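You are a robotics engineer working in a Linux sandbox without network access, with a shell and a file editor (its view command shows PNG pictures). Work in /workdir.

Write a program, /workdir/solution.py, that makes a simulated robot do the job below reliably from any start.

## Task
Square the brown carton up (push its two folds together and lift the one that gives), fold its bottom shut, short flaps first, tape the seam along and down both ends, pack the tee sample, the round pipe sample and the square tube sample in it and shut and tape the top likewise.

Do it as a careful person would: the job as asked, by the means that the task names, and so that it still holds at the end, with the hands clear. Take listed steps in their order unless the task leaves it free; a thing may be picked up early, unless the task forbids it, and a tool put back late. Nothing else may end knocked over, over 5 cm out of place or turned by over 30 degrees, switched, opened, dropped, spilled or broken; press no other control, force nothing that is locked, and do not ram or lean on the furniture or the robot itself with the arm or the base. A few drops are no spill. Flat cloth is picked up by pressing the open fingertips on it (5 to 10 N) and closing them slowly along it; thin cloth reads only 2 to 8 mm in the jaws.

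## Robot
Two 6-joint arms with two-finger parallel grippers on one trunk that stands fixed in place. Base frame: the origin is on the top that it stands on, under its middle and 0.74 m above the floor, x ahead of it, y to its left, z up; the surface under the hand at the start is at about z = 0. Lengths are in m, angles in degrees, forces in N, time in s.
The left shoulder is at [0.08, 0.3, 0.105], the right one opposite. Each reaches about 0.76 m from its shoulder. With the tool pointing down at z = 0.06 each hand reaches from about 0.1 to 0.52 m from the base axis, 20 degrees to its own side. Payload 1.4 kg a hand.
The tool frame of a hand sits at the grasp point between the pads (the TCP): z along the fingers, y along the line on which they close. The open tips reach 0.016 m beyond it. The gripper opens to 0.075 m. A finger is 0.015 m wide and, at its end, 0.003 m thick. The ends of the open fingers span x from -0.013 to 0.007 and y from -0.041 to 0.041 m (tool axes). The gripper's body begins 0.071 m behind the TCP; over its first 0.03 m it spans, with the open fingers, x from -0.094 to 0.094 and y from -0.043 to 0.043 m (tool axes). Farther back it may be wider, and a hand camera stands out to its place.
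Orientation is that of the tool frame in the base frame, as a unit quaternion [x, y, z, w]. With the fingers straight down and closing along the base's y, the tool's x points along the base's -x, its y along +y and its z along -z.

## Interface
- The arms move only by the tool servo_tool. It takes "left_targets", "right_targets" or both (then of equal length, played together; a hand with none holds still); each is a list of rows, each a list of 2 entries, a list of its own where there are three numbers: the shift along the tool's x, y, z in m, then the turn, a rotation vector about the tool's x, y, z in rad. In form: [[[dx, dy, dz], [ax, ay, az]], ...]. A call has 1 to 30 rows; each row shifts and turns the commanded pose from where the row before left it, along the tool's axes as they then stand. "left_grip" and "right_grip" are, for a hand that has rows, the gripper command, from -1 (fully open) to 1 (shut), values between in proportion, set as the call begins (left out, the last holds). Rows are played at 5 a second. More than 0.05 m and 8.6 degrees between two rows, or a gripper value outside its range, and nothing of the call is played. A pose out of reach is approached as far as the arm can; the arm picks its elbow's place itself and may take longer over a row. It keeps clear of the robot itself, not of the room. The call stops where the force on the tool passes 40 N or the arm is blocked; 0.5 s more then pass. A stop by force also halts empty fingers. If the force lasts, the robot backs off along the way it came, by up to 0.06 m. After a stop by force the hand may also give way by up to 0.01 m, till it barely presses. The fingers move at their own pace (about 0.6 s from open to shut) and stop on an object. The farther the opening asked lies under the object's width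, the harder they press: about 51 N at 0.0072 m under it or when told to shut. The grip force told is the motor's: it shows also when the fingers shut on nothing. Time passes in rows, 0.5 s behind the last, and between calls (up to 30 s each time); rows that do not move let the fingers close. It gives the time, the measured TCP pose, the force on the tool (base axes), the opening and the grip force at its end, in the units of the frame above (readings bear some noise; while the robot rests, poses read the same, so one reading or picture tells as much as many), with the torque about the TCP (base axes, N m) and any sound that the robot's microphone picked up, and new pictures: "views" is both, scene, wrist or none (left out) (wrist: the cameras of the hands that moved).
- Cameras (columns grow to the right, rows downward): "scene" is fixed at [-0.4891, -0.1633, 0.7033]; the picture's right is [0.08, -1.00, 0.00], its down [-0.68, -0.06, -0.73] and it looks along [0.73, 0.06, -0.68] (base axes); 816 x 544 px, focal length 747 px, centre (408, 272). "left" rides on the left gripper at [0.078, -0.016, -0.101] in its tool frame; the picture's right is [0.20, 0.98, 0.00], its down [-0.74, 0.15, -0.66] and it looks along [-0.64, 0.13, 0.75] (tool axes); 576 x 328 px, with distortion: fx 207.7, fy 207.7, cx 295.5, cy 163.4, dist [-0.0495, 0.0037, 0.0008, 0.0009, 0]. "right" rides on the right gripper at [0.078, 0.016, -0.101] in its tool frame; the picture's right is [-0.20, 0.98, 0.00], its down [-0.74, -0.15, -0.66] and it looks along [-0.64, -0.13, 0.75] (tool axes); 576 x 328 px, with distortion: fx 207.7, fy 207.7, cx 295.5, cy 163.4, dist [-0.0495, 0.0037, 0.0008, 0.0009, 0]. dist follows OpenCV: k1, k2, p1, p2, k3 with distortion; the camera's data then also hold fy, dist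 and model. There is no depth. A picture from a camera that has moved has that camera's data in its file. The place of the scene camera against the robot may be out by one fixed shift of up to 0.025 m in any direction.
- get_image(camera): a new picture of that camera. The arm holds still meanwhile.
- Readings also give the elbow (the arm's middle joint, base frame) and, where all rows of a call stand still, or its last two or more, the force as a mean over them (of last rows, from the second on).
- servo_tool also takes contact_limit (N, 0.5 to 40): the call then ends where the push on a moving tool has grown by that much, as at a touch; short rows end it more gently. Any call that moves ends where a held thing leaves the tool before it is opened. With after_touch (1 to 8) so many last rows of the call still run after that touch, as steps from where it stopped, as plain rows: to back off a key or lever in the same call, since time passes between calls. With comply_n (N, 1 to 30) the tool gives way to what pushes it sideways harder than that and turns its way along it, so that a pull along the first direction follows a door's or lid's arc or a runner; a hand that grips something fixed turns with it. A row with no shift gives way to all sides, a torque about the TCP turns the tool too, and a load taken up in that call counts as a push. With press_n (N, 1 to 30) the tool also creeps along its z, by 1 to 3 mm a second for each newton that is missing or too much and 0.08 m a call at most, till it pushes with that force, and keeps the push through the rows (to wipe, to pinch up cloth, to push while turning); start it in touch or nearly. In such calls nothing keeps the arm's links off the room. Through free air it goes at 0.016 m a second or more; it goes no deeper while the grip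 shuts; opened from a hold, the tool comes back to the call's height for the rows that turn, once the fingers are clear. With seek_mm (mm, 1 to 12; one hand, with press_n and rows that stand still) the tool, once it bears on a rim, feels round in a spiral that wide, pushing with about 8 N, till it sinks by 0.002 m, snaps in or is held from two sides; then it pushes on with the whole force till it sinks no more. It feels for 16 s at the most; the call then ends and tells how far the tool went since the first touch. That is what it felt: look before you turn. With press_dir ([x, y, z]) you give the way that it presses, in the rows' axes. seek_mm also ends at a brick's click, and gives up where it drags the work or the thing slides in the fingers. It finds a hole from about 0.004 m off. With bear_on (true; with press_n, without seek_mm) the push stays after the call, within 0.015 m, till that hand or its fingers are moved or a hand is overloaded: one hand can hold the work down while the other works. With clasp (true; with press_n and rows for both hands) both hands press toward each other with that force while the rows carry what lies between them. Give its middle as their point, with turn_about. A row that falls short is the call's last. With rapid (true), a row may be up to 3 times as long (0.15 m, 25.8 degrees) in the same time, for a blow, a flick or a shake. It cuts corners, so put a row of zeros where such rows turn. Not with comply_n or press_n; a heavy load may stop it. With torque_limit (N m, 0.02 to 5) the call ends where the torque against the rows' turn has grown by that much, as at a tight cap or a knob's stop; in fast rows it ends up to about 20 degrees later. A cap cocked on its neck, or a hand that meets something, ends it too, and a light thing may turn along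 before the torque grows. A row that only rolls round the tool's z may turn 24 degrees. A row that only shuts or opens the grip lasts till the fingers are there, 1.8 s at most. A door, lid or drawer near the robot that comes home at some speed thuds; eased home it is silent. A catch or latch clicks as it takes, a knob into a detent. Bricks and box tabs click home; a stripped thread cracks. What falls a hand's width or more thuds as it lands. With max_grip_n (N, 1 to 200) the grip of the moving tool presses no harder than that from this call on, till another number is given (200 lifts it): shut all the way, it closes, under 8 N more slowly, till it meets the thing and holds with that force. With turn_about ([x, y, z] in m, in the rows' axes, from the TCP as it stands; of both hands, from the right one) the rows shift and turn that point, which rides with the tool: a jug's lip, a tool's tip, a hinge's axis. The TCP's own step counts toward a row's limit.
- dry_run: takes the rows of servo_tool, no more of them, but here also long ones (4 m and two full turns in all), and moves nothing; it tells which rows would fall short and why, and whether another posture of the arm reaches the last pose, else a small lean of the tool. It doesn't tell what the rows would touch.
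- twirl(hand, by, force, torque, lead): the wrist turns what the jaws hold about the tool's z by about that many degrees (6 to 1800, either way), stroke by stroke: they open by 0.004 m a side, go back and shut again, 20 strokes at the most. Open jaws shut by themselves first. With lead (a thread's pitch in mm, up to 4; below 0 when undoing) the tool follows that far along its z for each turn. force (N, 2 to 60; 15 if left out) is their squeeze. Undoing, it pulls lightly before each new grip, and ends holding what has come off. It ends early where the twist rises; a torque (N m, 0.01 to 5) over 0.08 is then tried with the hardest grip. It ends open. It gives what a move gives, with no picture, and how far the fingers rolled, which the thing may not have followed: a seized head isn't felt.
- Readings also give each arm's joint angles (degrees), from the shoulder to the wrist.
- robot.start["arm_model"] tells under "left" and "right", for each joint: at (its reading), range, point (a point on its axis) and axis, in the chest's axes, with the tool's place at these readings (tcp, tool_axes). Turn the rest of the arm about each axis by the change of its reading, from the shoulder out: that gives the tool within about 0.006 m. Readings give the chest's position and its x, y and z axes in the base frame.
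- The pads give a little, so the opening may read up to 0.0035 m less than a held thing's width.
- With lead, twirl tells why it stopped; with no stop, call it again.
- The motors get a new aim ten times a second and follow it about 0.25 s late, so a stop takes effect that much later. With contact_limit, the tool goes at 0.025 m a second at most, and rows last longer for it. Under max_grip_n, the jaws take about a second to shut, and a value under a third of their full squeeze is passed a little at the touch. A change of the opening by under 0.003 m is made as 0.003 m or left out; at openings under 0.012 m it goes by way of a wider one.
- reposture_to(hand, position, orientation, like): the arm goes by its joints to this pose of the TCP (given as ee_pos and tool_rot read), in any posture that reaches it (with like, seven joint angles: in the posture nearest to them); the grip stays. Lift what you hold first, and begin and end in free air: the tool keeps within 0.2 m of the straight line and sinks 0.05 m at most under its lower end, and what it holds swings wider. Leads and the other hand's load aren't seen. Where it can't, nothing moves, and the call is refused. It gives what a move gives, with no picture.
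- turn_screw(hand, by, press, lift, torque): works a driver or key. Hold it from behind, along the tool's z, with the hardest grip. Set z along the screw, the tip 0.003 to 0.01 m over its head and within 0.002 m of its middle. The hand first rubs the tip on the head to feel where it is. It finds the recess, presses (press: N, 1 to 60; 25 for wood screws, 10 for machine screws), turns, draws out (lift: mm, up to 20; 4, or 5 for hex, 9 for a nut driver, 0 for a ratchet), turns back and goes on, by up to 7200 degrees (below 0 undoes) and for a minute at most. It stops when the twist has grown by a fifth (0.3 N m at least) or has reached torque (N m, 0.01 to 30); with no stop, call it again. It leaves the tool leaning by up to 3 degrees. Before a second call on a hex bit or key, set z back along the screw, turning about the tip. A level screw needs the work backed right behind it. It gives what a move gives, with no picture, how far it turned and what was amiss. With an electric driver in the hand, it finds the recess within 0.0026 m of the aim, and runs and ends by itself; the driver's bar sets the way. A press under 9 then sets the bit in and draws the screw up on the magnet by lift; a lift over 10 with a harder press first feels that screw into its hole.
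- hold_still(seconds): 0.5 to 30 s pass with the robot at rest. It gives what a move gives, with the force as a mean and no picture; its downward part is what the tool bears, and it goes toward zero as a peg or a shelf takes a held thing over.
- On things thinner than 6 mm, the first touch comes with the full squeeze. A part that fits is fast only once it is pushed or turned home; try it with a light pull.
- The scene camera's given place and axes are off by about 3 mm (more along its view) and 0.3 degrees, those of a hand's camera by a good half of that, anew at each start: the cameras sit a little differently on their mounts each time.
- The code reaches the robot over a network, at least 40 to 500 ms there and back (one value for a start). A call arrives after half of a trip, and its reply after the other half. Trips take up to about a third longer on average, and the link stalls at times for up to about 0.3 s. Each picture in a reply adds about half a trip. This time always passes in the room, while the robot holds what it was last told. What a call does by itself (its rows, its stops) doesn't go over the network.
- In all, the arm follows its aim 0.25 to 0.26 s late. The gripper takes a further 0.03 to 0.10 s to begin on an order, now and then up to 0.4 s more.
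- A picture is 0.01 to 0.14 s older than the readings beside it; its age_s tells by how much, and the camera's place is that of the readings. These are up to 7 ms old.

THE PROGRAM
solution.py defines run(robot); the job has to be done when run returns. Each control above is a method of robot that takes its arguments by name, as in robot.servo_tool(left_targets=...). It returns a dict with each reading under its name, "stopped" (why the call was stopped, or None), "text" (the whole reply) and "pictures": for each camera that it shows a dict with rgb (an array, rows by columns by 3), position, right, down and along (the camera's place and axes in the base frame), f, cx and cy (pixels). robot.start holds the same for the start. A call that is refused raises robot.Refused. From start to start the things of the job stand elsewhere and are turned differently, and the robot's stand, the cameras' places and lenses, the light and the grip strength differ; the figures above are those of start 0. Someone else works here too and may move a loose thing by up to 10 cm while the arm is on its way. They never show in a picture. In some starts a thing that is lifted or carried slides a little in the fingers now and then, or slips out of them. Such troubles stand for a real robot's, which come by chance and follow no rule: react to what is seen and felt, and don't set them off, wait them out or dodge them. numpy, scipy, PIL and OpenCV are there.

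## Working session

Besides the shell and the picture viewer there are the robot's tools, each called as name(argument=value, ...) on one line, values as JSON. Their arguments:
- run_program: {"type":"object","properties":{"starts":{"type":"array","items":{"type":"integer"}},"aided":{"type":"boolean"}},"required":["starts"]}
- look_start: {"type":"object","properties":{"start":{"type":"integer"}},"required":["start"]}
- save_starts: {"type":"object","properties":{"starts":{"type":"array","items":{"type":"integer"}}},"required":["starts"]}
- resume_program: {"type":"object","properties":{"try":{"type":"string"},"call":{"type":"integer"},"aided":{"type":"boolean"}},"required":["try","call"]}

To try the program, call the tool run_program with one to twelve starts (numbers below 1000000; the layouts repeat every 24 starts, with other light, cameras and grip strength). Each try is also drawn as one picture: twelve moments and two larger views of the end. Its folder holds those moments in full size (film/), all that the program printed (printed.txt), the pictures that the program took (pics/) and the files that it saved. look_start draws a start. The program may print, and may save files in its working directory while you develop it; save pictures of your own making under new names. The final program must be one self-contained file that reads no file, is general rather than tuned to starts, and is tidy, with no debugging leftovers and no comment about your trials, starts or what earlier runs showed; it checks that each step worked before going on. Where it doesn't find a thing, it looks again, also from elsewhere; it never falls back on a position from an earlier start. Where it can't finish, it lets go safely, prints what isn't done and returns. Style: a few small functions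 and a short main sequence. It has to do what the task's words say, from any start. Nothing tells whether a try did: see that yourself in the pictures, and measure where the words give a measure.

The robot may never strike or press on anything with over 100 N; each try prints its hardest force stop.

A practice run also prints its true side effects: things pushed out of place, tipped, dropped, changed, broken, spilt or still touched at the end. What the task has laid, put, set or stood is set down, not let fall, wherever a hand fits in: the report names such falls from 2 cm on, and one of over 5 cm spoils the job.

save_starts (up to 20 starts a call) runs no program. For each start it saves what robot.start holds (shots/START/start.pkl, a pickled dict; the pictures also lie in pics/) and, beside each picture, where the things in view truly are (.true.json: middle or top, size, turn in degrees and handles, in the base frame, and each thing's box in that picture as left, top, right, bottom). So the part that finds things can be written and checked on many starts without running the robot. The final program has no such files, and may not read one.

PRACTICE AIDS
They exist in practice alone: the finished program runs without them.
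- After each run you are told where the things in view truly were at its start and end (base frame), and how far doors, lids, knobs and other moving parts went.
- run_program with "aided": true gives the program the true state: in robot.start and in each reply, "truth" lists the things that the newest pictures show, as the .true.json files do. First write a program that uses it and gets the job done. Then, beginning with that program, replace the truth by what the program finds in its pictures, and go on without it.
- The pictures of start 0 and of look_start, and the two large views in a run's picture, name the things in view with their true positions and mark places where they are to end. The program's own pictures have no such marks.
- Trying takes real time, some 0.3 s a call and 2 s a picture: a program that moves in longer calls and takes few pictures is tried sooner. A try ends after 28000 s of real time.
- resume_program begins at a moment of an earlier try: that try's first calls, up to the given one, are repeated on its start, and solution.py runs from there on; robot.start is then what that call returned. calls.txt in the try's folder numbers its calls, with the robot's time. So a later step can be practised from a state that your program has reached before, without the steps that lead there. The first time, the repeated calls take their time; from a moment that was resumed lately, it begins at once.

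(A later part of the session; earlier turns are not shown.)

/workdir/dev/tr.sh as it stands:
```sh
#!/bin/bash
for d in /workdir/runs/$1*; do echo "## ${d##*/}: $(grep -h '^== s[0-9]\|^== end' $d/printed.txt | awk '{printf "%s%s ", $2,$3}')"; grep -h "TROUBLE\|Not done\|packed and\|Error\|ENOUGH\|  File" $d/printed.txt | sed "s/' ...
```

run_program(starts=[33,37,38,43,47,25,31,44,26,52,34,35], aided=true)

```text
start 33: the program ran to its end; ended at 1749 s after 1106 calls; force stops 0; side effects: none; picture: runs/093_start33/film.png
truly, at the start (base frame, m): tee sample middle [0.608, -0.193, 0.018], turned 140.0 degrees; brown carton inside top [0.093, -0.175, 0.079], turned -67.0 degrees; round pipe sample middle [0.685, -0.099, 0.019], turned -132.0 degrees; square tube sample middle [0.608, -0.382, 0.015], turned -66.0 degrees; brown carton back top flap middle [0.274, -0.262, 0.011], turned to 0.0 degrees (shut 90.0, open 0.0); red tape gun middle [0.401, -0.48, 0.029], turned 50.0 degrees; brown carton back wall middle [0.192, -0.297, 0.011], turned to 178.0 degrees (shut 90.0, open 0.0); leaflet middle [0.422, 0.034, 0.133], turned -35.0 degrees; brown carton front top flap middle [0.216, -0.124, 0.002], turned to 0.0 degrees (shut 90.0, open 0.0); brown carton left top flap middle [0.199, -0.093, 0.008], turned to 0.0 degrees (shut 90.0, open 0.0); brown carton back bottom flap middle [0.11, -0.331, 0.011], turned to 0.0 degrees (shut 90.0, open 0.0); brown carton left wall middle [0.121, -0.126, 0.008], turned to 2.0 degrees (shut 90.0, open 0.0); brown carton front bottom flap middle [0.052, -0.192, 0.002], turned to 0.0 degrees (shut 90.0, open 0.0); brown carton left bottom flap middle [0.042, -0.158, 0.008], turned to 0.0 degrees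 (shut 90.0, open 0.0); insulating tape middle [0.697, -0.548, 0.01], turned -51.0 degrees
truly, at the end (base frame, m): brown carton middle [0.333, -0.165, 0.155], turned -58.0 degrees; tee sample middle [0.608, -0.193, 0.018], turned 140.0 degrees; round pipe sample middle [0.333, -0.513, 0.019], turned -128.0 degrees; square tube sample middle [0.608, -0.382, 0.015], turned -66.0 degrees; brown carton front top flap middle [0.258, -0.212, 0.155], turned to 0.5 degrees (shut 90.0, open 0.0); brown carton right top flap middle [0.322, -0.307, 0.079], turned to -0.0 degrees (shut 90.0, open 0.0); brown carton left top flap middle [0.205, -0.119, 0.078], turned to 3.6 degrees (shut 90.0, open 0.0); brown carton left wall middle [0.276, -0.072, 0.078], turned to 87.6 degrees (shut 90.0, open 0.0); leaflet middle [0.398, 0.069, 0.133], turned -34.0 degrees; brown carton front bottom flap middle [0.377, -0.138, 0.117], turned to 89.6 degrees (shut 90.0, open 0.0); red tape gun middle [0.447, -0.546, 0.029], turned 39.0 degrees; brown carton back top flap middle [0.261, -0.217, 0.003], turned to 1.2 degrees (shut 90.0, open 0.0)
truly, parts that move: brown carton back top flap turns from 90 (shut) to 0 (open) degrees: 0 at the start, -1 to 2.6 on the way, 1.2 at the end; brown carton back wall turns from 90 (shut) to 0 (open) degrees: 178 at the start, 45 to 178 on the way, 92.4 at the end; brown carton front top flap turns from 90 (shut) to 0 (open) degrees: 0 at the start, -0.6 to 1.3 on the way, 0.5 at the end; brown carton left top flap turns from 90 (shut) to 0 (open) degrees: 0 at the start, 0 to 18 on the way, 3.6 at the end; brown carton back bottom flap turns from 90 (shut) to 0 (open) degrees: 0 at the start, -1.3 to 90.5 on the way, 89.1 at the end; brown carton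 left wall turns from 90 (shut) to 0 (open) degrees: 2 at the start, 2 to 135 on the way, 87.6 at the end; brown carton front bottom flap turns from 90 (shut) to 0 (open) degrees: 0 at the start, -0.6 to 90.4 on the way, 89.6 at the end; brown carton left bottom flap turns from 90 (shut) to 0 (open) degrees: 0 at the start, 0 to 155.9 on the way, 92.9 at the end

start 37: the program ran to its end; ended at 2484 s after 1512 calls; force stops 0; side effects: none; picture: runs/093_start37/film.png
truly, at the start (base frame, m): tee sample middle [0.566, -0.312, 0.018], turned -29.0 degrees; brown carton inside top [0.121, -0.185, 0.079], turned -34.0 degrees; round pipe sample middle [0.582, -0.552, 0.019], turned -111.0 degrees; square tube sample middle [0.754, -0.436, 0.015], turned 39.0 degrees; leaflet middle [0.392, 0.036, 0.133], turned -32.0 degrees; red tape gun middle [0.401, -0.48, 0.029], turned 50.0 degrees; brown carton right bottom flap middle [0.253, -0.321, 0.004], turned to -0.0 degrees (shut 90.0, open 0.0); brown carton back bottom flap middle [0.221, -0.305, 0.011], turned to 0.0 degrees (shut 90.0, open 0.0); brown carton left top flap middle [0.164, -0.058, 0.008], turned to 0.0 degrees (shut 90.0, open 0.0); brown carton front top flap middle [0.196, -0.074, 0.002], turned to 0.0 degrees (shut 90.0, open 0.0); brown carton right wall middle [0.3, -0.251, 0.004], turned to 2.0 degrees (shut 90.0, open 0.0); brown carton back top flap middle [0.32, -0.157, 0.011], turned to 0.0 degrees (shut 90.0, open 0.0); brown carton back wall middle [0.271, -0.231, 0.011], turned to 178.0 degrees (shut 90.0, open 0.0); brown carton left wall middle [0.117, -0.128, 0.008], turned to 2.0 degrees (shut 90.0, open 0.0); brown carton front bottom flap middle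 [0.097, -0.222, 0.002], turned to 0.0 degrees (shut 90.0, open 0.0)
truly, at the end (base frame, m): brown carton middle [0.385, -0.164, 0.052], turned -53.0 degrees; brown carton back top flap middle [0.296, -0.238, 0.103], turned to 90.1 degrees (shut 90.0, open 0.0); brown carton right top flap middle [0.368, -0.273, 0.095], turned to 97.0 degrees (shut 90.0, open 0.0); brown carton back wall middle [0.266, -0.261, 0.052], turned to 92.5 degrees (shut 90.0, open 0.0); red tape gun middle [0.399, -0.482, 0.029], turned 49.0 degrees; brown carton left top flap middle [0.283, -0.152, 0.098], turned to 91.9 degrees (shut 90.0, open 0.0); brown carton right wall middle [0.392, -0.302, 0.052], turned to 87.5 degrees (shut 90.0, open 0.0); brown carton left wall middle [0.259, -0.123, 0.052], turned to 87.5 degrees (shut 90.0, open 0.0); brown carton front top flap middle [0.355, -0.187, 0.103], turned to 90.3 degrees (shut 90.0, open 0.0); leaflet middle [0.402, 0.049, 0.133], turned -31.0 degrees
truly, parts that move: brown carton right bottom flap turns from 90 (shut) to 0 (open) degrees: -0 at the start, -0 to 156.8 on the way, 89.7 at the end; brown carton back bottom flap turns from 90 (shut) to 0 (open) degrees: 0 at the start, -1.7 to 90.5 on the way, 90 at the end; brown carton left top flap turns from 90 (shut) to 0 (open) degrees: 0 at the start, 0 to 151.6 on the way, 91.9 at the end; brown carton front top flap turns from 90 (shut) to 0 (open) degrees: 0 at the start, -1 to 90.4 on the way, 90.3 at the end; brown carton right wall turns from 90 (shut) to 0 (open) degrees: 2 at the start, 2 to 135 on the way, 87.5 at the end; brown carton back top flap turns from 90 (shut) to 0 (open) degrees: 0 at the start, -2.4 to 90.5 on the way, 90.1 at the end; brown carton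 back wall turns from 90 (shut) to 0 (open) degrees: 178 at the start, 45 to 178 on the way, 92.5 at the end; brown carton left wall turns from 90 (shut) to 0 (open) degrees: 2 at the start, 2 to 135 on the way, 87.5 at the end

start 38: the program ran to its end; ended at 1721 s after 1168 calls; force stops 1, the hardest at 40 N; side effects: none; picture: runs/093_start38/film.png
truly, at the start (base frame, m): brown carton middle [0.102, -0.175, 0.002], turned -43.0 degrees; tee sample middle [0.768, -0.279, 0.018], turned 177.0 degrees; brown carton inside top [0.071, -0.207, 0.079], turned -43.0 degrees; round pipe sample middle [0.668, -0.213, 0.019], turned -50.0 degrees; square tube sample middle [0.721, -0.408, 0.015], turned 76.0 degrees; brown carton back top flap middle [0.272, -0.214, 0.011], turned to 0.0 degrees (shut 90.0, open 0.0); red tape gun middle [0.471, -0.48, 0.029], turned 50.0 degrees; brown carton back wall middle [0.211, -0.278, 0.011], turned to 178.0 degrees (shut 90.0, open 0.0); leaflet middle [0.44, -0.04, 0.133], turned -61.0 degrees; brown carton back bottom flap middle [0.15, -0.343, 0.011], turned to 0.0 degrees (shut 90.0, open 0.0); brown carton front top flap middle [0.163, -0.111, 0.002], turned to 0.0 degrees (shut 90.0, open 0.0); brown carton left top flap middle [0.135, -0.089, 0.008], turned to 0.0 degrees (shut 90.0, open 0.0); brown carton left wall middle [0.077, -0.151, 0.008], turned to 2.0 degrees (shut 90.0, open 0.0); brown carton front bottom flap middle [0.041, -0.24, 0.002], turned to 0.0 degrees (shut 90.0, open 0.0); brown carton left bottom flap middle [0.018, -0.213, 0.008], turned to 0.0 degrees (shut 90.0, open 0.0)
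truly, at the end (base frame, m): brown carton middle [0.337, -0.161, 0.155], turned -58.0 degrees; tee sample middle [0.625, -0.272, 0.018], turned 161.0 degrees; round pipe sample middle [0.323, -0.515, 0.019], turned -30.0 degrees; square tube sample middle [0.531, -0.353, 0.015], turned 106.0 degrees; brown carton front top flap middle [0.261, -0.208, 0.155], turned to 0.1 degrees (shut 90.0, open 0.0); brown carton left wall middle [0.279, -0.069, 0.078], turned to 87.5 degrees (shut 90.0, open 0.0); brown carton left top flap middle [0.209, -0.117, 0.079], turned to 5.2 degrees (shut 90.0, open 0.0); brown carton right wall middle [0.397, -0.259, 0.079], turned to 87.5 degrees (shut 90.0, open 0.0); brown carton front bottom flap middle [0.38, -0.134, 0.117], turned to 89.8 degrees (shut 90.0, open 0.0); leaflet middle [0.443, 0.044, 0.133], turned -55.0 degrees; red tape gun middle [0.443, -0.548, 0.029], turned 40.0 degrees; brown carton back top flap middle [0.265, -0.214, 0.002], turned to 0.7 degrees (shut 90.0, open 0.0); brown carton back bottom flap middle [0.383, -0.14, 0.04], turned to 89.2 degrees (shut 90.0, open 0.0)
truly, parts that move: brown carton back top flap turns from 90 (shut) to 0 (open) degrees: 0 at the start, -2 to 2.6 on the way, 0.7 at the end; brown carton back wall turns from 90 (shut) to 0 (open) degrees: 178 at the start, 45 to 178 on the way, 92.5 at the end; brown carton back bottom flap turns from 90 (shut) to 0 (open) degrees: 0 at the start, -1.7 to 90.5 on the way, 89.2 at the end; brown carton front top flap turns from 90 (shut) to 0 (open) degrees: 0 at the start, -1.4 to 1.2 on the way, 0.1 at the end; brown carton left top flap turns from 90 (shut) to 0 (open) degrees: 0 at the start, 0 to 21.3 on the way, 5.2 at the end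; brown carton left wall turns from 90 (shut) to 0 (open) degrees: 2 at the start, 2 to 135 on the way, 87.5 at the end; brown carton front bottom flap turns from 90 (shut) to 0 (open) degrees: 0 at the start, -0.2 to 90.4 on the way, 89.8 at the end; brown carton left bottom flap turns from 90 (shut) to 0 (open) degrees: 0 at the start, 0 to 153.6 on the way, 91.3 at the end

start 43: the program ran to its end; ended at 1187 s after 649 calls; force stops 0; side effects: none; picture: runs/093_start43/film.png
truly, at the start (base frame, m): brown carton middle [0.099, -0.16, 0.002], turned -46.0 degrees; tee sample middle [0.66, -0.415, 0.018], turned 50.0 degrees; brown carton inside top [0.067, -0.191, 0.079], turned -46.0 degrees; round pipe sample middle [0.717, -0.244, 0.019], turned 30.0 degrees; square tube sample middle [0.59, -0.347, 0.015], turned -71.0 degrees; red tape gun middle [0.401, -0.48, 0.029], turned 50.0 degrees; leaflet middle [0.356, -0.046, 0.133], turned -47.0 degrees; brown carton right bottom flap middle [0.168, -0.351, 0.004], turned to -0.0 degrees (shut 90.0, open 0.0); brown carton back bottom flap middle [0.14, -0.329, 0.011], turned to 0.0 degrees (shut 90.0, open 0.0); brown carton right wall middle [0.229, -0.292, 0.004], turned to 2.0 degrees (shut 90.0, open 0.0); brown carton left top flap middle [0.135, -0.075, 0.008], turned to 0.0 degrees (shut 90.0, open 0.0); brown carton back wall middle [0.204, -0.267, 0.011], turned to 178.0 degrees (shut 90.0, open 0.0); brown carton front top flap middle [0.163, -0.098, 0.002], turned to 0.0 degrees (shut 90.0, open 0.0); brown carton right top flap middle [0.289, -0.233, 0.004], turned to -0.0 degrees (shut 90.0, open 0.0); brown carton back top flap middle [0.267, -0.205, 0.011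], turned to 0.0 degrees (shut 90.0, open 0.0); brown carton front bottom flap middle [0.036, -0.222, 0.002], turned to 0.0 degrees (shut 90.0, open 0.0)
truly, at the end (base frame, m): brown carton middle [0.263, -0.251, 0.127], turned -53.0 degrees; tee sample middle [0.66, -0.415, 0.018], turned 50.0 degrees; brown carton inside top [0.324, -0.204, 0.171], turned -53.0 degrees; round pipe sample middle [0.345, -0.535, 0.019], turned 28.0 degrees; square tube sample middle [0.59, -0.347, 0.015], turned -71.0 degrees; brown carton front bottom flap middle [0.288, -0.232, 0.2], turned to 53.2 degrees (shut 90.0, open 0.0); brown carton right bottom flap middle [0.372, -0.264, 0.17], turned to 95.0 degrees (shut 90.0, open 0.0); brown carton left wall middle [0.258, -0.118, 0.127], turned to 87.4 degrees (shut 90.0, open 0.0); brown carton left bottom flap middle [0.28, -0.149, 0.169], turned to 95.7 degrees (shut 90.0, open 0.0); brown carton right wall middle [0.394, -0.295, 0.127], turned to 87.4 degrees (shut 90.0, open 0.0); brown carton back bottom flap middle [0.365, -0.181, 0.2], turned to 53.3 degrees (shut 90.0, open 0.0); brown carton front top flap middle [0.264, -0.25, 0.038], turned to 1.1 degrees (shut 90.0, open 0.0); brown carton left top flap middle [0.26, -0.12, 0.042], turned to 4.5 degrees (shut 90.0, open 0.0); leaflet middle [0.45, 0.013, 0.133], turned -45.0 degrees; brown carton back wall middle [0.389, -0.162, 0.127], turned to 92.6 degrees (shut 90.0, open 0.0); red tape gun middle [0.497, -0.575, 0.029], turned 54.0 degrees
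truly, parts that move: brown carton right bottom flap turns from 90 (shut) to 0 (open) degrees: -0 at the start, -0 to 156.4 on the way, 95 at the end; brown carton back bottom flap turns from 90 (shut) to 0 (open) degrees: 0 at the start, -0.6 to 90.4 on the way, 53.3 at the end; brown carton right wall turns from 90 (shut) to 0 (open) degrees: 2 at the start, 2 to 135 on the way, 87.4 at the end; brown carton left top flap turns from 90 (shut) to 0 (open) degrees: 0 at the start, 0 to 17.1 on the way, 4.5 at the end; brown carton back wall turns from 90 (shut) to 0 (open) degrees: 178 at the start, 45 to 178 on the way, 92.6 at the end; brown carton front top flap turns from 90 (shut) to 0 (open) degrees: 0 at the start, -0.8 to 1.5 on the way, 1.1 at the end; brown carton right top flap turns from 90 (shut) to 0 (open) degrees: -0 at the start, -0 to -0 on the way, 0 at the end; brown carton back top flap turns from 90 (shut) to 0 (open) degrees: 0 at the start, -1.5 to 1 on the way, 0.4 at the end

start 47: the program ran to its end; ended at 209 s after 100 calls; force stops 0; side effects: lab leaflet is still touched; picture: runs/093_start47/film.png
truly, at the start (base frame, m): brown carton middle [0.144, -0.195, 0.002], turned -52.0 degrees; tee sample middle [0.812, -0.411, 0.018], turned 51.0 degrees; brown carton inside top [0.109, -0.223, 0.079], turned -52.0 degrees; round pipe sample middle [0.549, -0.226, 0.019], turned -20.0 degrees; square tube sample middle [0.594, -0.35, 0.015], turned 104.0 degrees; brown carton back top flap middle [0.306, -0.259, 0.011], turned to 0.0 degrees (shut 90.0, open 0.0); red tape gun middle [0.401, -0.48, 0.029], turned 50.0 degrees; brown carton back wall middle [0.236, -0.314, 0.011], turned to 178.0 degrees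 (shut 90.0, open 0.0); leaflet middle [0.33, 0.008, 0.133], turned -58.0 degrees; brown carton front top flap middle [0.214, -0.141, 0.002], turned to 0.0 degrees (shut 90.0, open 0.0); brown carton back bottom flap middle [0.165, -0.368, 0.011], turned to 0.0 degrees (shut 90.0, open 0.0); brown carton left top flap middle [0.189, -0.116, 0.008], turned to 0.0 degrees (shut 90.0, open 0.0); brown carton left wall middle [0.122, -0.168, 0.008], turned to 2.0 degrees (shut 90.0, open 0.0); brown carton front bottom flap middle [0.074, -0.25, 0.002], turned to 0.0 degrees (shut 90.0, open 0.0); brown carton left bottom flap middle [0.055, -0.22, 0.008], turned to 0.0 degrees (shut 90.0, open 0.0); insulating tape middle [0.697, -0.548, 0.01], turned -51.0 degrees
truly, at the end (base frame, m): brown carton middle [0.028, -0.334, 0.002], turned -30.0 degrees; tee sample middle [0.812, -0.411, 0.018], turned 51.0 degrees; brown carton inside top [0.005, -0.373, 0.079], turned -30.0 degrees; round pipe sample middle [0.549, -0.226, 0.019], turned -20.0 degrees; square tube sample middle [0.594, -0.35, 0.015], turned 104.0 degrees; brown carton back wall middle [0.157, -0.41, 0.011], turned to 178.0 degrees (shut 90.0, open 0.0); brown carton back bottom flap middle [0.113, -0.486, 0.011], turned to 0.0 degrees (shut 90.0, open 0.0); brown carton back top flap middle [0.202, -0.333, 0.011], turned to 0.2 degrees (shut 90.0, open 0.0); red tape gun middle [0.401, -0.48, 0.029], turned 50.0 degrees; leaflet middle [0.195, -0.17, 0.133], turned -31.0 degrees; brown carton front bottom flap middle [-0.017, -0.411, 0.002], turned to 0.1 degrees (shut 90.0, open 0.0); brown carton front top flap middle [0.072, -0.257, 0.002], turned to 0.0 degrees (shut 90.0, open 0.0); brown carton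 left wall middle [-0.003, -0.317, 0.008], turned to 2.0 degrees (shut 90.0, open 0.0); brown carton left bottom flap middle [-0.045, -0.39, 0.008], turned to 0.0 degrees (shut 90.0, open 0.0); brown carton left top flap middle [0.04, -0.243, 0.008], turned to 0.0 degrees (shut 90.0, open 0.0)
truly, parts that move: brown carton back top flap turns from 90 (shut) to 0 (open) degrees: 0 at the start, -0.1 to 0.2 on the way, 0.2 at the end; brown carton back wall turns from 90 (shut) to 0 (open) degrees: 178 at the start, 178 to 178 on the way, 178 at the end; brown carton front top flap turns from 90 (shut) to 0 (open) degrees: 0 at the start, 0 to 0 on the way, 0 at the end; brown carton back bottom flap turns from 90 (shut) to 0 (open) degrees: 0 at the start, 0 to 0 on the way, 0 at the end; brown carton left top flap turns from 90 (shut) to 0 (open) degrees: 0 at the start, 0 to 0 on the way, 0 at the end; brown carton left wall turns from 90 (shut) to 0 (open) degrees: 2 at the start, 2 to 2 on the way, 2 at the end; brown carton front bottom flap turns from 90 (shut) to 0 (open) degrees: 0 at the start, 0 to 0.1 on the way, 0.1 at the end; brown carton left bottom flap turns from 90 (shut) to 0 (open) degrees: 0 at the start, 0 to 0 on the way, 0 at the end

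start 25: the program ran to its end; ended at 2257 s after 1390 calls; force stops 0; side effects: none; picture: runs/093_start25/film.png
truly, at the start (base frame, m): brown carton middle [0.096, -0.172, 0.002], turned -45.0 degrees; tee sample middle [0.486, -0.305, 0.018], turned 126.0 degrees; brown carton inside top [0.064, -0.203, 0.079], turned -45.0 degrees; round pipe sample middle [0.355, -0.142, 0.019], turned 141.0 degrees; square tube sample middle [0.765, -0.46, 0.015], turned -106.0 degrees; brown carton right bottom flap middle [0.165, -0.363, 0.004], turned to -0.0 degrees (shut 90.0, open 0.0); brown carton back bottom flap middle [0.137, -0.341, 0.011], turned to 0.0 degrees (shut 90.0, open 0.0); red tape gun middle [0.471, -0.551, 0.029], turned 50.0 degrees; brown carton right wall middle [0.225, -0.304, 0.004], turned to 2.0 degrees (shut 90.0, open 0.0); leaflet middle [0.499, -0.042, 0.133], turned -54.0 degrees; brown carton back wall middle [0.201, -0.278, 0.011], turned to 178.0 degrees (shut 90.0, open 0.0); brown carton left top flap middle [0.132, -0.087, 0.008], turned to 0.0 degrees (shut 90.0, open 0.0); brown carton front top flap middle [0.159, -0.109, 0.002], turned to 0.0 degrees (shut 90.0, open 0.0); brown carton right top flap middle [0.286, -0.244, 0.004], turned to -0.0 degrees (shut 90.0, open 0.0); brown carton back top flap middle [0.264, -0.216, 0.011], turned to 0.0 degrees (shut 90.0, open 0.0); brown carton front bottom flap middle [0.032, -0.234, 0.002], turned to 0.0 degrees (shut 90.0, open 0.0)
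truly, at the end (base frame, m): brown carton middle [0.382, -0.164, 0.052], turned -55.0 degrees; brown carton back top flap middle [0.292, -0.235, 0.103], turned to 90.2 degrees (shut 90.0, open 0.0); brown carton back wall middle [0.26, -0.257, 0.052], turned to 92.5 degrees (shut 90.0, open 0.0); brown carton left top flap middle [0.28, -0.149, 0.096], turned to 94.2 degrees (shut 90.0, open 0.0); brown carton left wall middle [0.257, -0.119, 0.052], turned to 87.5 degrees (shut 90.0, open 0.0); brown carton front top flap middle [0.351, -0.186, 0.103], turned to 90.4 degrees (shut 90.0, open 0.0); red tape gun middle [0.473, -0.548, 0.029], turned 48.0 degrees
truly, parts that move: brown carton right bottom flap turns from 90 (shut) to 0 (open) degrees: -0 at the start, -0 to 156.4 on the way, 89.7 at the end; brown carton back bottom flap turns from 90 (shut) to 0 (open) degrees: 0 at the start, -1.7 to 90.7 on the way, 90 at the end; brown carton right wall turns from 90 (shut) to 0 (open) degrees: 2 at the start, 2 to 135 on the way, 87.5 at the end; brown carton back wall turns from 90 (shut) to 0 (open) degrees: 178 at the start, 45 to 178 on the way, 92.5 at the end; brown carton left top flap turns from 90 (shut) to 0 (open) degrees: 0 at the start, 0 to 155.3 on the way, 94.2 at the end; brown carton front top flap turns from 90 (shut) to 0 (open) degrees: 0 at the start, -0.6 to 90.5 on the way, 90.4 at the end; brown carton right top flap turns from 90 (shut) to 0 (open) degrees: -0 at the start, -0 to 160.3 on the way, 97.4 at the end; brown carton back top flap turns from 90 (shut) to 0 (open) degrees: 0 at the start, -1.6 to 90.5 on the way, 90.2 at the end

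start 31: the program ran to its end; ended at 1613 s after 1010 calls; force stops 0; side effects: none; picture: runs/093_start31/film.png
truly, at the start (base frame, m): brown carton middle [0.103, -0.145, 0.002], turned -45.0 degrees; tee sample middle [0.787, -0.224, 0.018], turned 150.0 degrees; brown carton inside top [0.071, -0.176, 0.079], turned -45.0 degrees; round pipe sample middle [0.704, -0.38, 0.019], turned -41.0 degrees; square tube sample middle [0.536, -0.214, 0.015], turned 77.0 degrees; red tape gun middle [0.401, -0.41, 0.029], turned 50.0 degrees; brown carton back top flap middle [0.271, -0.188, 0.011], turned to 0.0 degrees (shut 90.0, open 0.0); brown carton back wall middle [0.209, -0.251, 0.011], turned to 178.0 degrees (shut 90.0, open 0.0); brown carton back bottom flap middle [0.146, -0.314, 0.011], turned to 0.0 degrees (shut 90.0, open 0.0); leaflet middle [0.405, 0.041, 0.133], turned -45.0 degrees; brown carton front top flap middle [0.165, -0.082, 0.002], turned to 0.0 degrees (shut 90.0, open 0.0); insulating tape middle [0.697, -0.477, 0.01], turned -51.0 degrees; brown carton left top flap middle [0.138, -0.06, 0.008], turned to 0.0 degrees (shut 90.0, open 0.0); brown carton left wall middle [0.078, -0.12, 0.008], turned to 2.0 degrees (shut 90.0, open 0.0); brown carton front bottom flap middle [0.04, -0.208, 0.002], turned to 0.0 degrees (shut 90.0, open 0.0); brown carton left bottom flap middle [0.018, -0.18, 0.008], turned to 0.0 degrees (shut 90.0, open 0.0)
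truly, at the end (base frame, m): brown carton middle [0.338, -0.164, 0.155], turned -59.0 degrees; tee sample middle [0.659, -0.194, 0.018], turned 143.0 degrees; round pipe sample middle [0.704, -0.38, 0.019], turned -41.0 degrees; square tube sample middle [0.536, -0.214, 0.015], turned 77.0 degrees; brown carton right top flap middle [0.325, -0.307, 0.079], turned to -0.0 degrees (shut 90.0, open 0.0); brown carton front top flap middle [0.262, -0.211, 0.155], turned to 0.6 degrees (shut 90.0, open 0.0); brown carton left top flap middle [0.21, -0.119, 0.079], turned to 5.0 degrees (shut 90.0, open 0.0); brown carton left wall middle [0.281, -0.072, 0.078], turned to 87.5 degrees (shut 90.0, open 0.0); leaflet middle [0.405, 0.041, 0.133], turned -45.0 degrees; brown carton front bottom flap middle [0.381, -0.138, 0.117], turned to 89.7 degrees (shut 90.0, open 0.0); red tape gun middle [0.473, -0.531, 0.029], turned 42.0 degrees; brown carton back top flap middle [0.265, -0.216, 0.002], turned to 0.9 degrees (shut 90.0, open 0.0)
truly, parts that move: brown carton back top flap turns from 90 (shut) to 0 (open) degrees: 0 at the start, -1.9 to 1.7 on the way, 0.9 at the end; brown carton back wall turns from 90 (shut) to 0 (open) degrees: 178 at the start, 45 to 178 on the way, 92.5 at the end; brown carton back bottom flap turns from 90 (shut) to 0 (open) degrees: 0 at the start, -2.2 to 90.6 on the way, 89.1 at the end; brown carton front top flap turns from 90 (shut) to 0 (open) degrees: 0 at the start, -0.3 to 1.7 on the way, 0.6 at the end; brown carton left top flap turns from 90 (shut) to 0 (open) degrees: 0 at the start, 0 to 20.9 on the way, 5 at the end; brown carton left wall turns from 90 (shut) to 0 (open) degrees: 2 at the start, 2 to 135 on the way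, 87.5 at the end; brown carton front bottom flap turns from 90 (shut) to 0 (open) degrees: 0 at the start, -1 to 90.6 on the way, 89.7 at the end; brown carton left bottom flap turns from 90 (shut) to 0 (open) degrees: 0 at the start, 0 to 155.8 on the way, 92.4 at the end

start 44: the program ran to its end; ended at 2946 s after 1875 calls; force stops 0; side effects: none; picture: runs/093_start44/film.png
truly, at the start (base frame, m): tee sample middle [0.622, -0.245, 0.018], turned 115.0 degrees; brown carton inside top [0.078, -0.171, 0.079], turned -43.0 degrees; round pipe sample middle [0.739, -0.4, 0.019], turned -29.0 degrees; square tube sample middle [0.814, -0.338, 0.015], turned 89.0 degrees; red tape gun middle [0.401, -0.41, 0.029], turned 50.0 degrees; leaflet middle [0.358, 0.043, 0.133], turned -30.0 degrees; brown carton back top flap middle [0.279, -0.174, 0.011], turned to 0.0 degrees (shut 90.0, open 0.0); brown carton back wall middle [0.219, -0.24, 0.011], turned to 178.0 degrees (shut 90.0, open 0.0); brown carton back bottom flap middle [0.158, -0.305, 0.011], turned to 0.0 degrees (shut 90.0, open 0.0); brown carton front top flap middle [0.169, -0.073, 0.002], turned to 0.0 degrees (shut 90.0, open 0.0); insulating tape middle [0.697, -0.477, 0.01], turned -51.0 degrees; brown carton left top flap middle [0.14, -0.052, 0.008], turned to 0.0 degrees (shut 90.0, open 0.0); brown carton left wall middle [0.083, -0.114, 0.008], turned to 2.0 degrees (shut 90.0, open 0.0); brown carton front bottom flap middle [0.048, -0.203, 0.002], turned to 0.0 degrees (shut 90.0, open 0.0); brown carton left bottom flap middle [0.025, -0.177, 0.008], turned to 0.0 degrees (shut 90.0, open 0.0)
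truly, at the end (base frame, m): brown carton middle [0.387, -0.161, 0.052], turned -53.0 degrees; brown carton back top flap middle [0.299, -0.235, 0.103], turned to 90.1 degrees (shut 90.0, open 0.0); brown carton right top flap middle [0.371, -0.269, 0.095], turned to 95.9 degrees (shut 90.0, open 0.0); brown carton back wall middle [0.268, -0.258, 0.052], turned to 92.4 degrees (shut 90.0, open 0.0); brown carton left top flap middle [0.284, -0.15, 0.097], turned to 92.8 degrees (shut 90.0, open 0.0); brown carton left wall middle [0.26, -0.12, 0.052], turned to 87.6 degrees (shut 90.0, open 0.0); brown carton front top flap middle [0.357, -0.184, 0.103], turned to 90.4 degrees (shut 90.0, open 0.0); leaflet middle [0.425, 0.045, 0.133], turned -31.0 degrees
truly, parts that move: brown carton back top flap turns from 90 (shut) to 0 (open) degrees: 0 at the start, -1.6 to 90.5 on the way, 90.1 at the end; brown carton back wall turns from 90 (shut) to 0 (open) degrees: 178 at the start, 45 to 178 on the way, 92.4 at the end; brown carton back bottom flap turns from 90 (shut) to 0 (open) degrees: 0 at the start, -1.6 to 90.7 on the way, 90 at the end; brown carton front top flap turns from 90 (shut) to 0 (open) degrees: 0 at the start, -0.8 to 90.4 on the way, 90.4 at the end; brown carton left top flap turns from 90 (shut) to 0 (open) degrees: 0 at the start, 0 to 152.4 on the way, 92.8 at the end; brown carton left wall turns from 90 (shut) to 0 (open) degrees: 2 at the start, 2 to 135 on the way, 87.6 at the end; brown carton front bottom flap turns from 90 (shut) to 0 (open) degrees: 0 at the start, 0 to 90.6 on the way, 90 at the end; brown carton left bottom flap turns from 90 (shut) to 0 (open) degrees: 0 at the start, 0 to 158.1 on the way, 89.7 at the end

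start 26: the program ran to its end; ended at 1238 s after 755 calls; force stops 0; side effects: lab tape gun on the floor; picture: runs/093_start26/film.png
truly, at the start (base frame, m): tee sample middle [0.682, -0.295, 0.018], turned 40.0 degrees; brown carton inside top [0.093, -0.192, 0.079], turned -49.0 degrees; round pipe sample middle [0.562, -0.283, 0.019], turned -63.0 degrees; square tube sample middle [0.789, -0.232, 0.015], turned 58.0 degrees; red tape gun middle [0.436, -0.445, 0.029], turned 50.0 degrees; brown carton back top flap middle [0.292, -0.217, 0.011], turned to 0.0 degrees (shut 90.0, open 0.0); leaflet middle [0.356, 0.05, 0.133], turned -33.0 degrees; brown carton back wall middle [0.225, -0.276, 0.011], turned to 178.0 degrees (shut 90.0, open 0.0); brown carton back bottom flap middle [0.158, -0.334, 0.011], turned to 0.0 degrees (shut 90.0, open 0.0); brown carton front top flap middle [0.194, -0.104, 0.002], turned to 0.0 degrees (shut 90.0, open 0.0); brown carton left top flap middle [0.168, -0.08, 0.008], turned to 0.0 degrees (shut 90.0, open 0.0); brown carton left wall middle [0.104, -0.136, 0.008], turned to 2.0 degrees (shut 90.0, open 0.0); brown carton front bottom flap middle [0.06, -0.221, 0.002], turned to 0.0 degrees (shut 90.0, open 0.0); brown carton left bottom flap middle [0.04, -0.192, 0.008], turned to 0.0 degrees (shut 90.0, open 0.0); insulating tape middle [0.732, -0.513, 0.01], turned -51.0 degrees
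truly, at the end (base frame, m): brown carton middle [0.262, -0.248, 0.127], turned -54.0 degrees; tee sample middle [0.469, -0.579, 0.018], turned 33.0 degrees; square tube sample middle [0.465, -0.468, 0.015], turned 19.0 degrees; brown carton front bottom flap middle [0.286, -0.23, 0.2], turned to 53.2 degrees (shut 90.0, open 0.0); brown carton right bottom flap middle [0.37, -0.265, 0.17], turned to 95.4 degrees (shut 90.0, open 0.0); brown carton left wall middle [0.26, -0.115, 0.127], turned to 87.4 degrees (shut 90.0, open 0.0); brown carton left bottom flap middle [0.281, -0.147, 0.17], turned to 94.8 degrees (shut 90.0, open 0.0); brown carton back bottom flap middle [0.365, -0.181, 0.2], turned to 53.2 degrees (shut 90.0, open 0.0); brown carton front top flap middle [0.262, -0.248, 0.038], turned to 0.7 degrees (shut 90.0, open 0.0); brown carton left top flap middle [0.262, -0.117, 0.042], turned to 3.9 degrees (shut 90.0, open 0.0); brown carton back wall middle [0.39, -0.163, 0.127], turned to 92.6 degrees (shut 90.0, open 0.0)
truly, parts that move: brown carton back top flap turns from 90 (shut) to 0 (open) degrees: 0 at the start, -1.2 to 2.3 on the way, 0.8 at the end; brown carton back wall turns from 90 (shut) to 0 (open) degrees: 178 at the start, 45 to 178 on the way, 92.6 at the end; brown carton back bottom flap turns from 90 (shut) to 0 (open) degrees: 0 at the start, -1.6 to 90.5 on the way, 53.2 at the end; brown carton front top flap turns from 90 (shut) to 0 (open) degrees: 0 at the start, -0.3 to 2.5 on the way, 0.7 at the end; brown carton left top flap turns from 90 (shut) to 0 (open) degrees: 0 at the start, 0 to 18.3 on the way, 3.9 at the end; brown carton left wall turns from 90 (shut) to 0 (open) degrees: 2 at the start, 2 to 135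 on the way, 87.4 at the end; brown carton front bottom flap turns from 90 (shut) to 0 (open) degrees: 0 at the start, -0.1 to 90.4 on the way, 53.2 at the end; brown carton left bottom flap turns from 90 (shut) to 0 (open) degrees: 0 at the start, 0 to 156.4 on the way, 94.8 at the end

start 52: the program ran to its end; ended at 2035 s after 1362 calls; force stops 0; side effects: none; picture: runs/093_start52/film.png
truly, at the start (base frame, m): brown carton middle [0.103, -0.145, 0.002], turned -45.0 degrees; tee sample middle [0.677, -0.174, 0.018], turned 154.0 degrees; brown carton inside top [0.071, -0.176, 0.079], turned -45.0 degrees; round pipe sample middle [0.319, -0.12, 0.019], turned -164.0 degrees; square tube sample middle [0.663, -0.305, 0.015], turned -29.0 degrees; red tape gun middle [0.401, -0.41, 0.029], turned 50.0 degrees; brown carton back top flap middle [0.271, -0.188, 0.011], turned to 0.0 degrees (shut 90.0, open 0.0); brown carton back wall middle [0.209, -0.251, 0.011], turned to 178.0 degrees (shut 90.0, open 0.0); brown carton back bottom flap middle [0.146, -0.314, 0.011], turned to 0.0 degrees (shut 90.0, open 0.0); leaflet middle [0.404, 0.042, 0.133], turned -45.0 degrees; brown carton front top flap middle [0.165, -0.082, 0.002], turned to 0.0 degrees (shut 90.0, open 0.0); brown carton left top flap middle [0.138, -0.06, 0.008], turned to 0.0 degrees (shut 90.0, open 0.0); insulating tape middle [0.697, -0.477, 0.01], turned -51.0 degrees; brown carton left wall middle [0.078, -0.12, 0.008], turned to 2.0 degrees (shut 90.0, open 0.0); brown carton front bottom flap middle [0.04, -0.208, 0.002], turned to 0.0 degrees (shut 90.0, open 0.0); brown carton left bottom flap middle [0.018, -0.18, 0.008], turned to 0.0 degrees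 (shut 90.0, open 0.0)
truly, at the end (base frame, m): brown carton middle [0.387, -0.162, 0.052], turned -56.0 degrees; brown carton back top flap middle [0.295, -0.231, 0.103], turned to 90.2 degrees (shut 90.0, open 0.0); brown carton back wall middle [0.263, -0.253, 0.052], turned to 92.5 degrees (shut 90.0, open 0.0); brown carton left top flap middle [0.285, -0.145, 0.097], turned to 93.0 degrees (shut 90.0, open 0.0); leaflet middle [0.391, 0.064, 0.133], turned -42.0 degrees; red tape gun middle [0.401, -0.411, 0.029], turned 49.0 degrees; brown carton left wall middle [0.263, -0.114, 0.052], turned to 87.5 degrees (shut 90.0, open 0.0); brown carton front top flap middle [0.356, -0.183, 0.103], turned to 90.4 degrees (shut 90.0, open 0.0)
truly, parts that move: brown carton back top flap turns from 90 (shut) to 0 (open) degrees: 0 at the start, -0.6 to 90.5 on the way, 90.2 at the end; brown carton back wall turns from 90 (shut) to 0 (open) degrees: 178 at the start, 45 to 178 on the way, 92.5 at the end; brown carton back bottom flap turns from 90 (shut) to 0 (open) degrees: 0 at the start, -1 to 90.7 on the way, 90 at the end; brown carton front top flap turns from 90 (shut) to 0 (open) degrees: 0 at the start, -1.1 to 90.4 on the way, 90.4 at the end; brown carton left top flap turns from 90 (shut) to 0 (open) degrees: 0 at the start, 0 to 153.5 on the way, 93 at the end; brown carton left wall turns from 90 (shut) to 0 (open) degrees: 2 at the start, 2 to 135 on the way, 87.5 at the end; brown carton front bottom flap turns from 90 (shut) to 0 (open) degrees: 0 at the start, 0 to 90.6 on the way, 90 at the end; brown carton left bottom flap turns from 90 (shut) to 0 (open) degrees: 0 at the start, 0 to 157.2 on the way, 89.7 at the end

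start 34: the program ran to its end; ended at 2014 s after 1269 calls; force stops 0; side effects: none; picture: runs/093_start34/film.png
truly, at the start (base frame, m): tee sample middle [0.463, -0.565, 0.018], turned 131.0 degrees; brown carton inside top [0.162, 0.004, 0.079], turned -107.0 degrees; round pipe sample middle [0.307, -0.202, 0.019], turned -15.0 degrees; square tube sample middle [0.308, -0.67, 0.015], turned -78.0 degrees; red tape gun middle [0.144, -0.523, 0.029], turned 5.0 degrees; insulating tape middle [0.305, -0.78, 0.01], turned -96.0 degrees; brown carton left top flap middle [0.296, 0.0, 0.008], turned to 0.0 degrees (shut 90.0, open 0.0); brown carton left wall middle [0.215, 0.025, 0.008], turned to 2.0 degrees (shut 90.0, open 0.0); brown carton right top flap middle [0.233, -0.211, 0.004], turned to -0.0 degrees (shut 90.0, open 0.0); brown carton front top flap middle [0.29, -0.035, 0.002], turned to 0.0 degrees (shut 90.0, open 0.0); brown carton right wall middle [0.151, -0.186, 0.004], turned to 2.0 degrees (shut 90.0, open 0.0); brown carton left bottom flap middle [0.134, 0.049, 0.008], turned to 0.0 degrees (shut 90.0, open 0.0); brown carton back top flap middle [0.246, -0.178, 0.011], turned to 0.0 degrees (shut 90.0, open 0.0); brown carton back wall middle [0.161, -0.153, 0.011], turned to 178.0 degrees (shut 90.0, open 0.0); brown carton front bottom flap middle [0.12, 0.017, 0.002], turned to 0.0 degrees (shut 90.0, open 0.0); leaflet middle [0.473, -0.237, 0.133], turned -94.0 degrees
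truly, at the end (base frame, m): brown carton middle [0.347, -0.12, 0.052], turned -82.0 degrees; brown carton left top flap middle [0.262, -0.061, 0.096], turned to 94.9 degrees (shut 90.0, open 0.0); red tape gun middle [0.136, -0.523, 0.029], turned 2.0 degrees; brown carton left wall middle [0.255, -0.024, 0.052], turned to 87.5 degrees (shut 90.0, open 0.0); brown carton back top flap middle [0.233, -0.143, 0.103], turned to 90.2 degrees (shut 90.0, open 0.0); brown carton front top flap middle [0.309, -0.125, 0.103], turned to 90.4 degrees (shut 90.0, open 0.0); brown carton right top flap middle [0.28, -0.208, 0.094], turned to 97.1 degrees (shut 90.0, open 0.0); brown carton back wall middle [0.196, -0.149, 0.052], turned to 92.5 degrees (shut 90.0, open 0.0); brown carton right wall middle [0.287, -0.245, 0.052], turned to 87.5 degrees (shut 90.0, open 0.0); leaflet middle [0.47, -0.238, 0.133], turned -95.0 degrees
truly, parts that move: brown carton left top flap turns from 90 (shut) to 0 (open) degrees: 0 at the start, 0 to 156.4 on the way, 94.9 at the end; brown carton left wall turns from 90 (shut) to 0 (open) degrees: 2 at the start, 2 to 135 on the way, 87.5 at the end; brown carton right top flap turns from 90 (shut) to 0 (open) degrees: -0 at the start, -0 to 160 on the way, 97.1 at the end; brown carton front top flap turns from 90 (shut) to 0 (open) degrees: 0 at the start, -0.3 to 90.5 on the way, 90.4 at the end; brown carton right wall turns from 90 (shut) to 0 (open) degrees: 2 at the start, 2 to 135 on the way, 87.5 at the end; brown carton left bottom flap turns from 90 (shut) to 0 (open) degrees: 0 at the start, 0 to 155.6 on the way, 89.7 at the end; brown carton back top flap turns from 90 (shut) to 0 (open) degrees: 0 at the start, -1.8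 to 90.5 on the way, 90.2 at the end; brown carton back wall turns from 90 (shut) to 0 (open) degrees: 178 at the start, 45 to 178 on the way, 92.5 at the end

start 35: the program ran to its end; ended at 2041 s after 1310 calls; force stops 0; side effects: none; picture: runs/093_start35/film.png
truly, at the start (base frame, m): brown carton middle [0.167, -0.027, 0.002], turned -120.0 degrees; tee sample middle [0.324, -0.66, 0.018], turned 19.0 degrees; brown carton inside top [0.128, -0.005, 0.079], turned -120.0 degrees; round pipe sample middle [0.287, -0.393, 0.019], turned 117.0 degrees; square tube sample middle [0.521, -0.652, 0.015], turned 120.0 degrees; red tape gun middle [0.144, -0.523, 0.029], turned 5.0 degrees; insulating tape middle [0.305, -0.78, 0.01], turned -96.0 degrees; brown carton right top flap middle [0.148, -0.23, 0.004], turned to -0.0 degrees (shut 90.0, open 0.0); brown carton back top flap middle [0.169, -0.202, 0.011], turned to 0.0 degrees (shut 90.0, open 0.0); brown carton left wall middle [0.184, 0.003, 0.008], turned to 2.0 degrees (shut 90.0, open 0.0); brown carton left top flap middle [0.258, -0.039, 0.008], turned to 0.0 degrees (shut 90.0, open 0.0); brown carton left bottom flap middle [0.111, 0.045, 0.008], turned to 0.0 degrees (shut 90.0, open 0.0); brown carton front top flap middle [0.244, -0.072, 0.002], turned to 0.0 degrees (shut 90.0, open 0.0); brown carton back wall middle [0.092, -0.157, 0.011], turned to 178.0 degrees (shut 90.0, open 0.0); brown carton front bottom flap middle [0.09, 0.017, 0.002], turned to 0.0 degrees (shut 90.0, open 0.0); leaflet middle [0.479, -0.259, 0.133], turned -97.0 degrees
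truly, at the end (base frame, m): brown carton middle [0.351, -0.122, 0.052], turned -80.0 degrees; brown carton left top flap middle [0.265, -0.065, 0.097], turned to 92.6 degrees (shut 90.0, open 0.0); red tape gun middle [0.144, -0.527, 0.029], turned 1.0 degrees; brown carton left wall middle [0.257, -0.028, 0.052], turned to 87.5 degrees (shut 90.0, open 0.0); brown carton back top flap middle [0.239, -0.148, 0.103], turned to 90.2 degrees (shut 90.0, open 0.0); brown carton front top flap middle [0.314, -0.128, 0.103], turned to 90.3 degrees (shut 90.0, open 0.0); brown carton right top flap middle [0.287, -0.211, 0.096], turned to 95.3 degrees (shut 90.0, open 0.0); brown carton back wall middle [0.201, -0.155, 0.052], turned to 92.5 degrees (shut 90.0, open 0.0); leaflet middle [0.476, -0.248, 0.133], turned -96.0 degrees
truly, parts that move: brown carton right top flap turns from 90 (shut) to 0 (open) degrees: -0 at the start, -0 to 157 on the way, 95.3 at the end; brown carton back top flap turns from 90 (shut) to 0 (open) degrees: 0 at the start, -1.1 to 90.5 on the way, 90.2 at the end; brown carton left wall turns from 90 (shut) to 0 (open) degrees: 2 at the start, 2 to 135 on the way, 87.5 at the end; brown carton left top flap turns from 90 (shut) to 0 (open) degrees: 0 at the start, 0 to 152.9 on the way, 92.6 at the end; brown carton left bottom flap turns from 90 (shut) to 0 (open) degrees: 0 at the start, 0 to 150.8 on the way, 89.7 at the end; brown carton front top flap turns from 90 (shut) to 0 (open) degrees: 0 at the start, -0.8 to 90.4 on the way, 90.3 at the end; brown carton back wall turns from 90 (shut) to 0 (open) degrees: 178 at the start, 45 to 178 on the way, 92.5 at the end; brown carton front bottom flap turns from 90 (shut) to 0 (open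) degrees: 0 at the start, 0 to 90.5 on the way, 90 at the end
```

```bash
cd /workdir && cp -r src /tmp/src_093 && dev/tr.sh 093 200
```

```text
## 093_start25: s0@32 s1@132 s2@257 s3@315 s4@552 s5@714 s6@755 s7@812 s8@862 s9@992 s10@1238 s11@1379 s12@1390 end@1390 
T #1177  2 (left hand): the arm was blocked (hand on something outside) [shut:1897 fold_held:1850 bear:672 move:646 play:2473]
The carton is packed and taped.
## 093_start26: s0@32 s1@176 s2@321 s3@367 s4@599 end@755 
T #644 the tape gun is not to be seen [tape:2047 pick:1315 approach:1261]
T #682 the tape gun is not to be seen [tape:2047 pick:1315 approach:1261]
T #717 the tape gun is not to be seen [tape:2047 pick:1315 approach:1261]
T #751 the tape gun is not to be seen [tape:2047 pick:1315 approach:1261]
Not done: taping its bottom turning it upright packing the tee packing the pipe packing the tube folding its top taping its top putting things back (the tape gun is not to be seen).
## 093_start31: s0@32 s1@75 s2@197 s3@243 s4@498 s5@659 end@1010 
T #740 the carton is not upright []
T #826 the carton is not upright []
T #916 the carton is not upright []
T #1006 the carton is not upright []
Not done: turning it upright packing the tee packing the pipe packing the tube folding its top taping its top putting things back (the carton is not upright).
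## 093_start33: s0@44 s1@188 s2@311 s3@357 s4@604 s5@759 end@1106 
T #840 the carton is not upright []
T #928 the carton is not upright []
T #1015 the carton is not upright []
T #1102 the carton is not upright []
Not done: turning it upright packing the tee packing the pipe packing the tube folding its top taping its top putting things back (the carton is not upright).
## 093_start34: s0@37 s1@85 s2@210 s3@255 s4@490 s5@647 s6@687 s7@743 s8@796 s9@849 s10@1062 s11@1199 s12@1269 end@1269 
T #86 no free way for the left hand [square_up:1531 drag:1443 approach:1258 bring:1226 travel:800 set_out:815]
T #1223 no free way for the left hand [tidy:2297 move_leaflet:2115 approach:1258 bring:1226 travel:800 set_out:815]
The carton is packed and taped.
## 093_start35: s0@48 s1@107 s2@246 s3@296 s4@528 s5@680 s6@721 s7@773 s8@824 s9@910 s10@1110 s11@1243 s12@1310 end@1310 
The carton is packed and taped.
## 093_start37: s0@38 s1@115 s2@280 s3@332 s4@571 s5@831 s6@943 s7@997 s8@1082 s9@1174 s10@1371 s11@1501 s12@1512 end@1512 
T #660  2 (left hand): the arm was blocked (hand on something outside) [tape:2058 stroke:1985 hold_aside:1956 bear:672 move:646 play:2473]
The carton is packed and taped.
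## 093_start38: s0@32 s1@215 s2@362 s3@410 s4@664 s5@814 end@1168 
T #306  3 (left hand): the force on the tool passed its limit at 40 N (the readings are from after the stop) [square_up:1536 lean_over:1507 press:664 move:646 play:2473]
T #897 the carton is not upright []
T #986 the carton is not upright []
T #1076 the carton is not upright []
T #1164 the carton is not upright []
Not done: turning it upright packing the tee packing the pipe packing the tube folding its top taping its top putting things back (the carton is not upright).
## 093_start43: s0@38 s1@122 s2@249 s3@299 s4@561 end@649 
T #596  9 (right hand): the held thing left the tool [tape:2049 approach:1258 bring:1221 travel:800 set_out:820 play:2473]
T #617 no room to take the tape gun [tape:2047]
T #631 no room to take the tape gun [tape:2047]
T #645 no room to take the tape gun [tape:2047]
Not done: taping its bottom turning it upright packing the tee packing the pipe packing the tube folding its top taping its top putting things back (no room to take the tape gun).
## 093_start44: s0@67 s1@203 s2@329 s3@377 s4@612 s5@1087 s6@1128 s7@1177 s8@1230 s9@1340 s10@1547 end@1875 
T #768 the tape does not cover the seam []
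T #925 the tape does not cover the seam []
T #1679 the tape does not cover the seam []
T #1816  6 (right hand): the held thing left the tool [tape:2061 put:1363 bring:1221 travel:800 set_out:820 play:2473]
T #1847 the right hand cannot reach there [tape:2047 pick:1315 approach:1258 bring:1226 travel:800]
T #1871 the right hand cannot reach there [tape:2047 pick:1315 approach:1258 bring:1226 travel:800]
Not done: taping its top putting things back (the right hand cannot reach there).
## 093_start47: end@100 
T #22 the carton is not to be seen []
T #47 the carton is not to be seen []
T #71 the carton is not to be seen []
T #96 the carton is not to be seen []
Not done: finding the things making room squaring the carton up turning it bottom up folding its bottom taping its bottom turning it upright packing the tee packing the pipe packing the tube folding i
## 093_start52: s0@32 s1@142 s2@267 s3@315 s4@559 s5@709 s6@770 s7@857 s8@920 s9@999 s10@1216 s11@1351 s12@1362 end@1362 
The carton is packed and taped.
```

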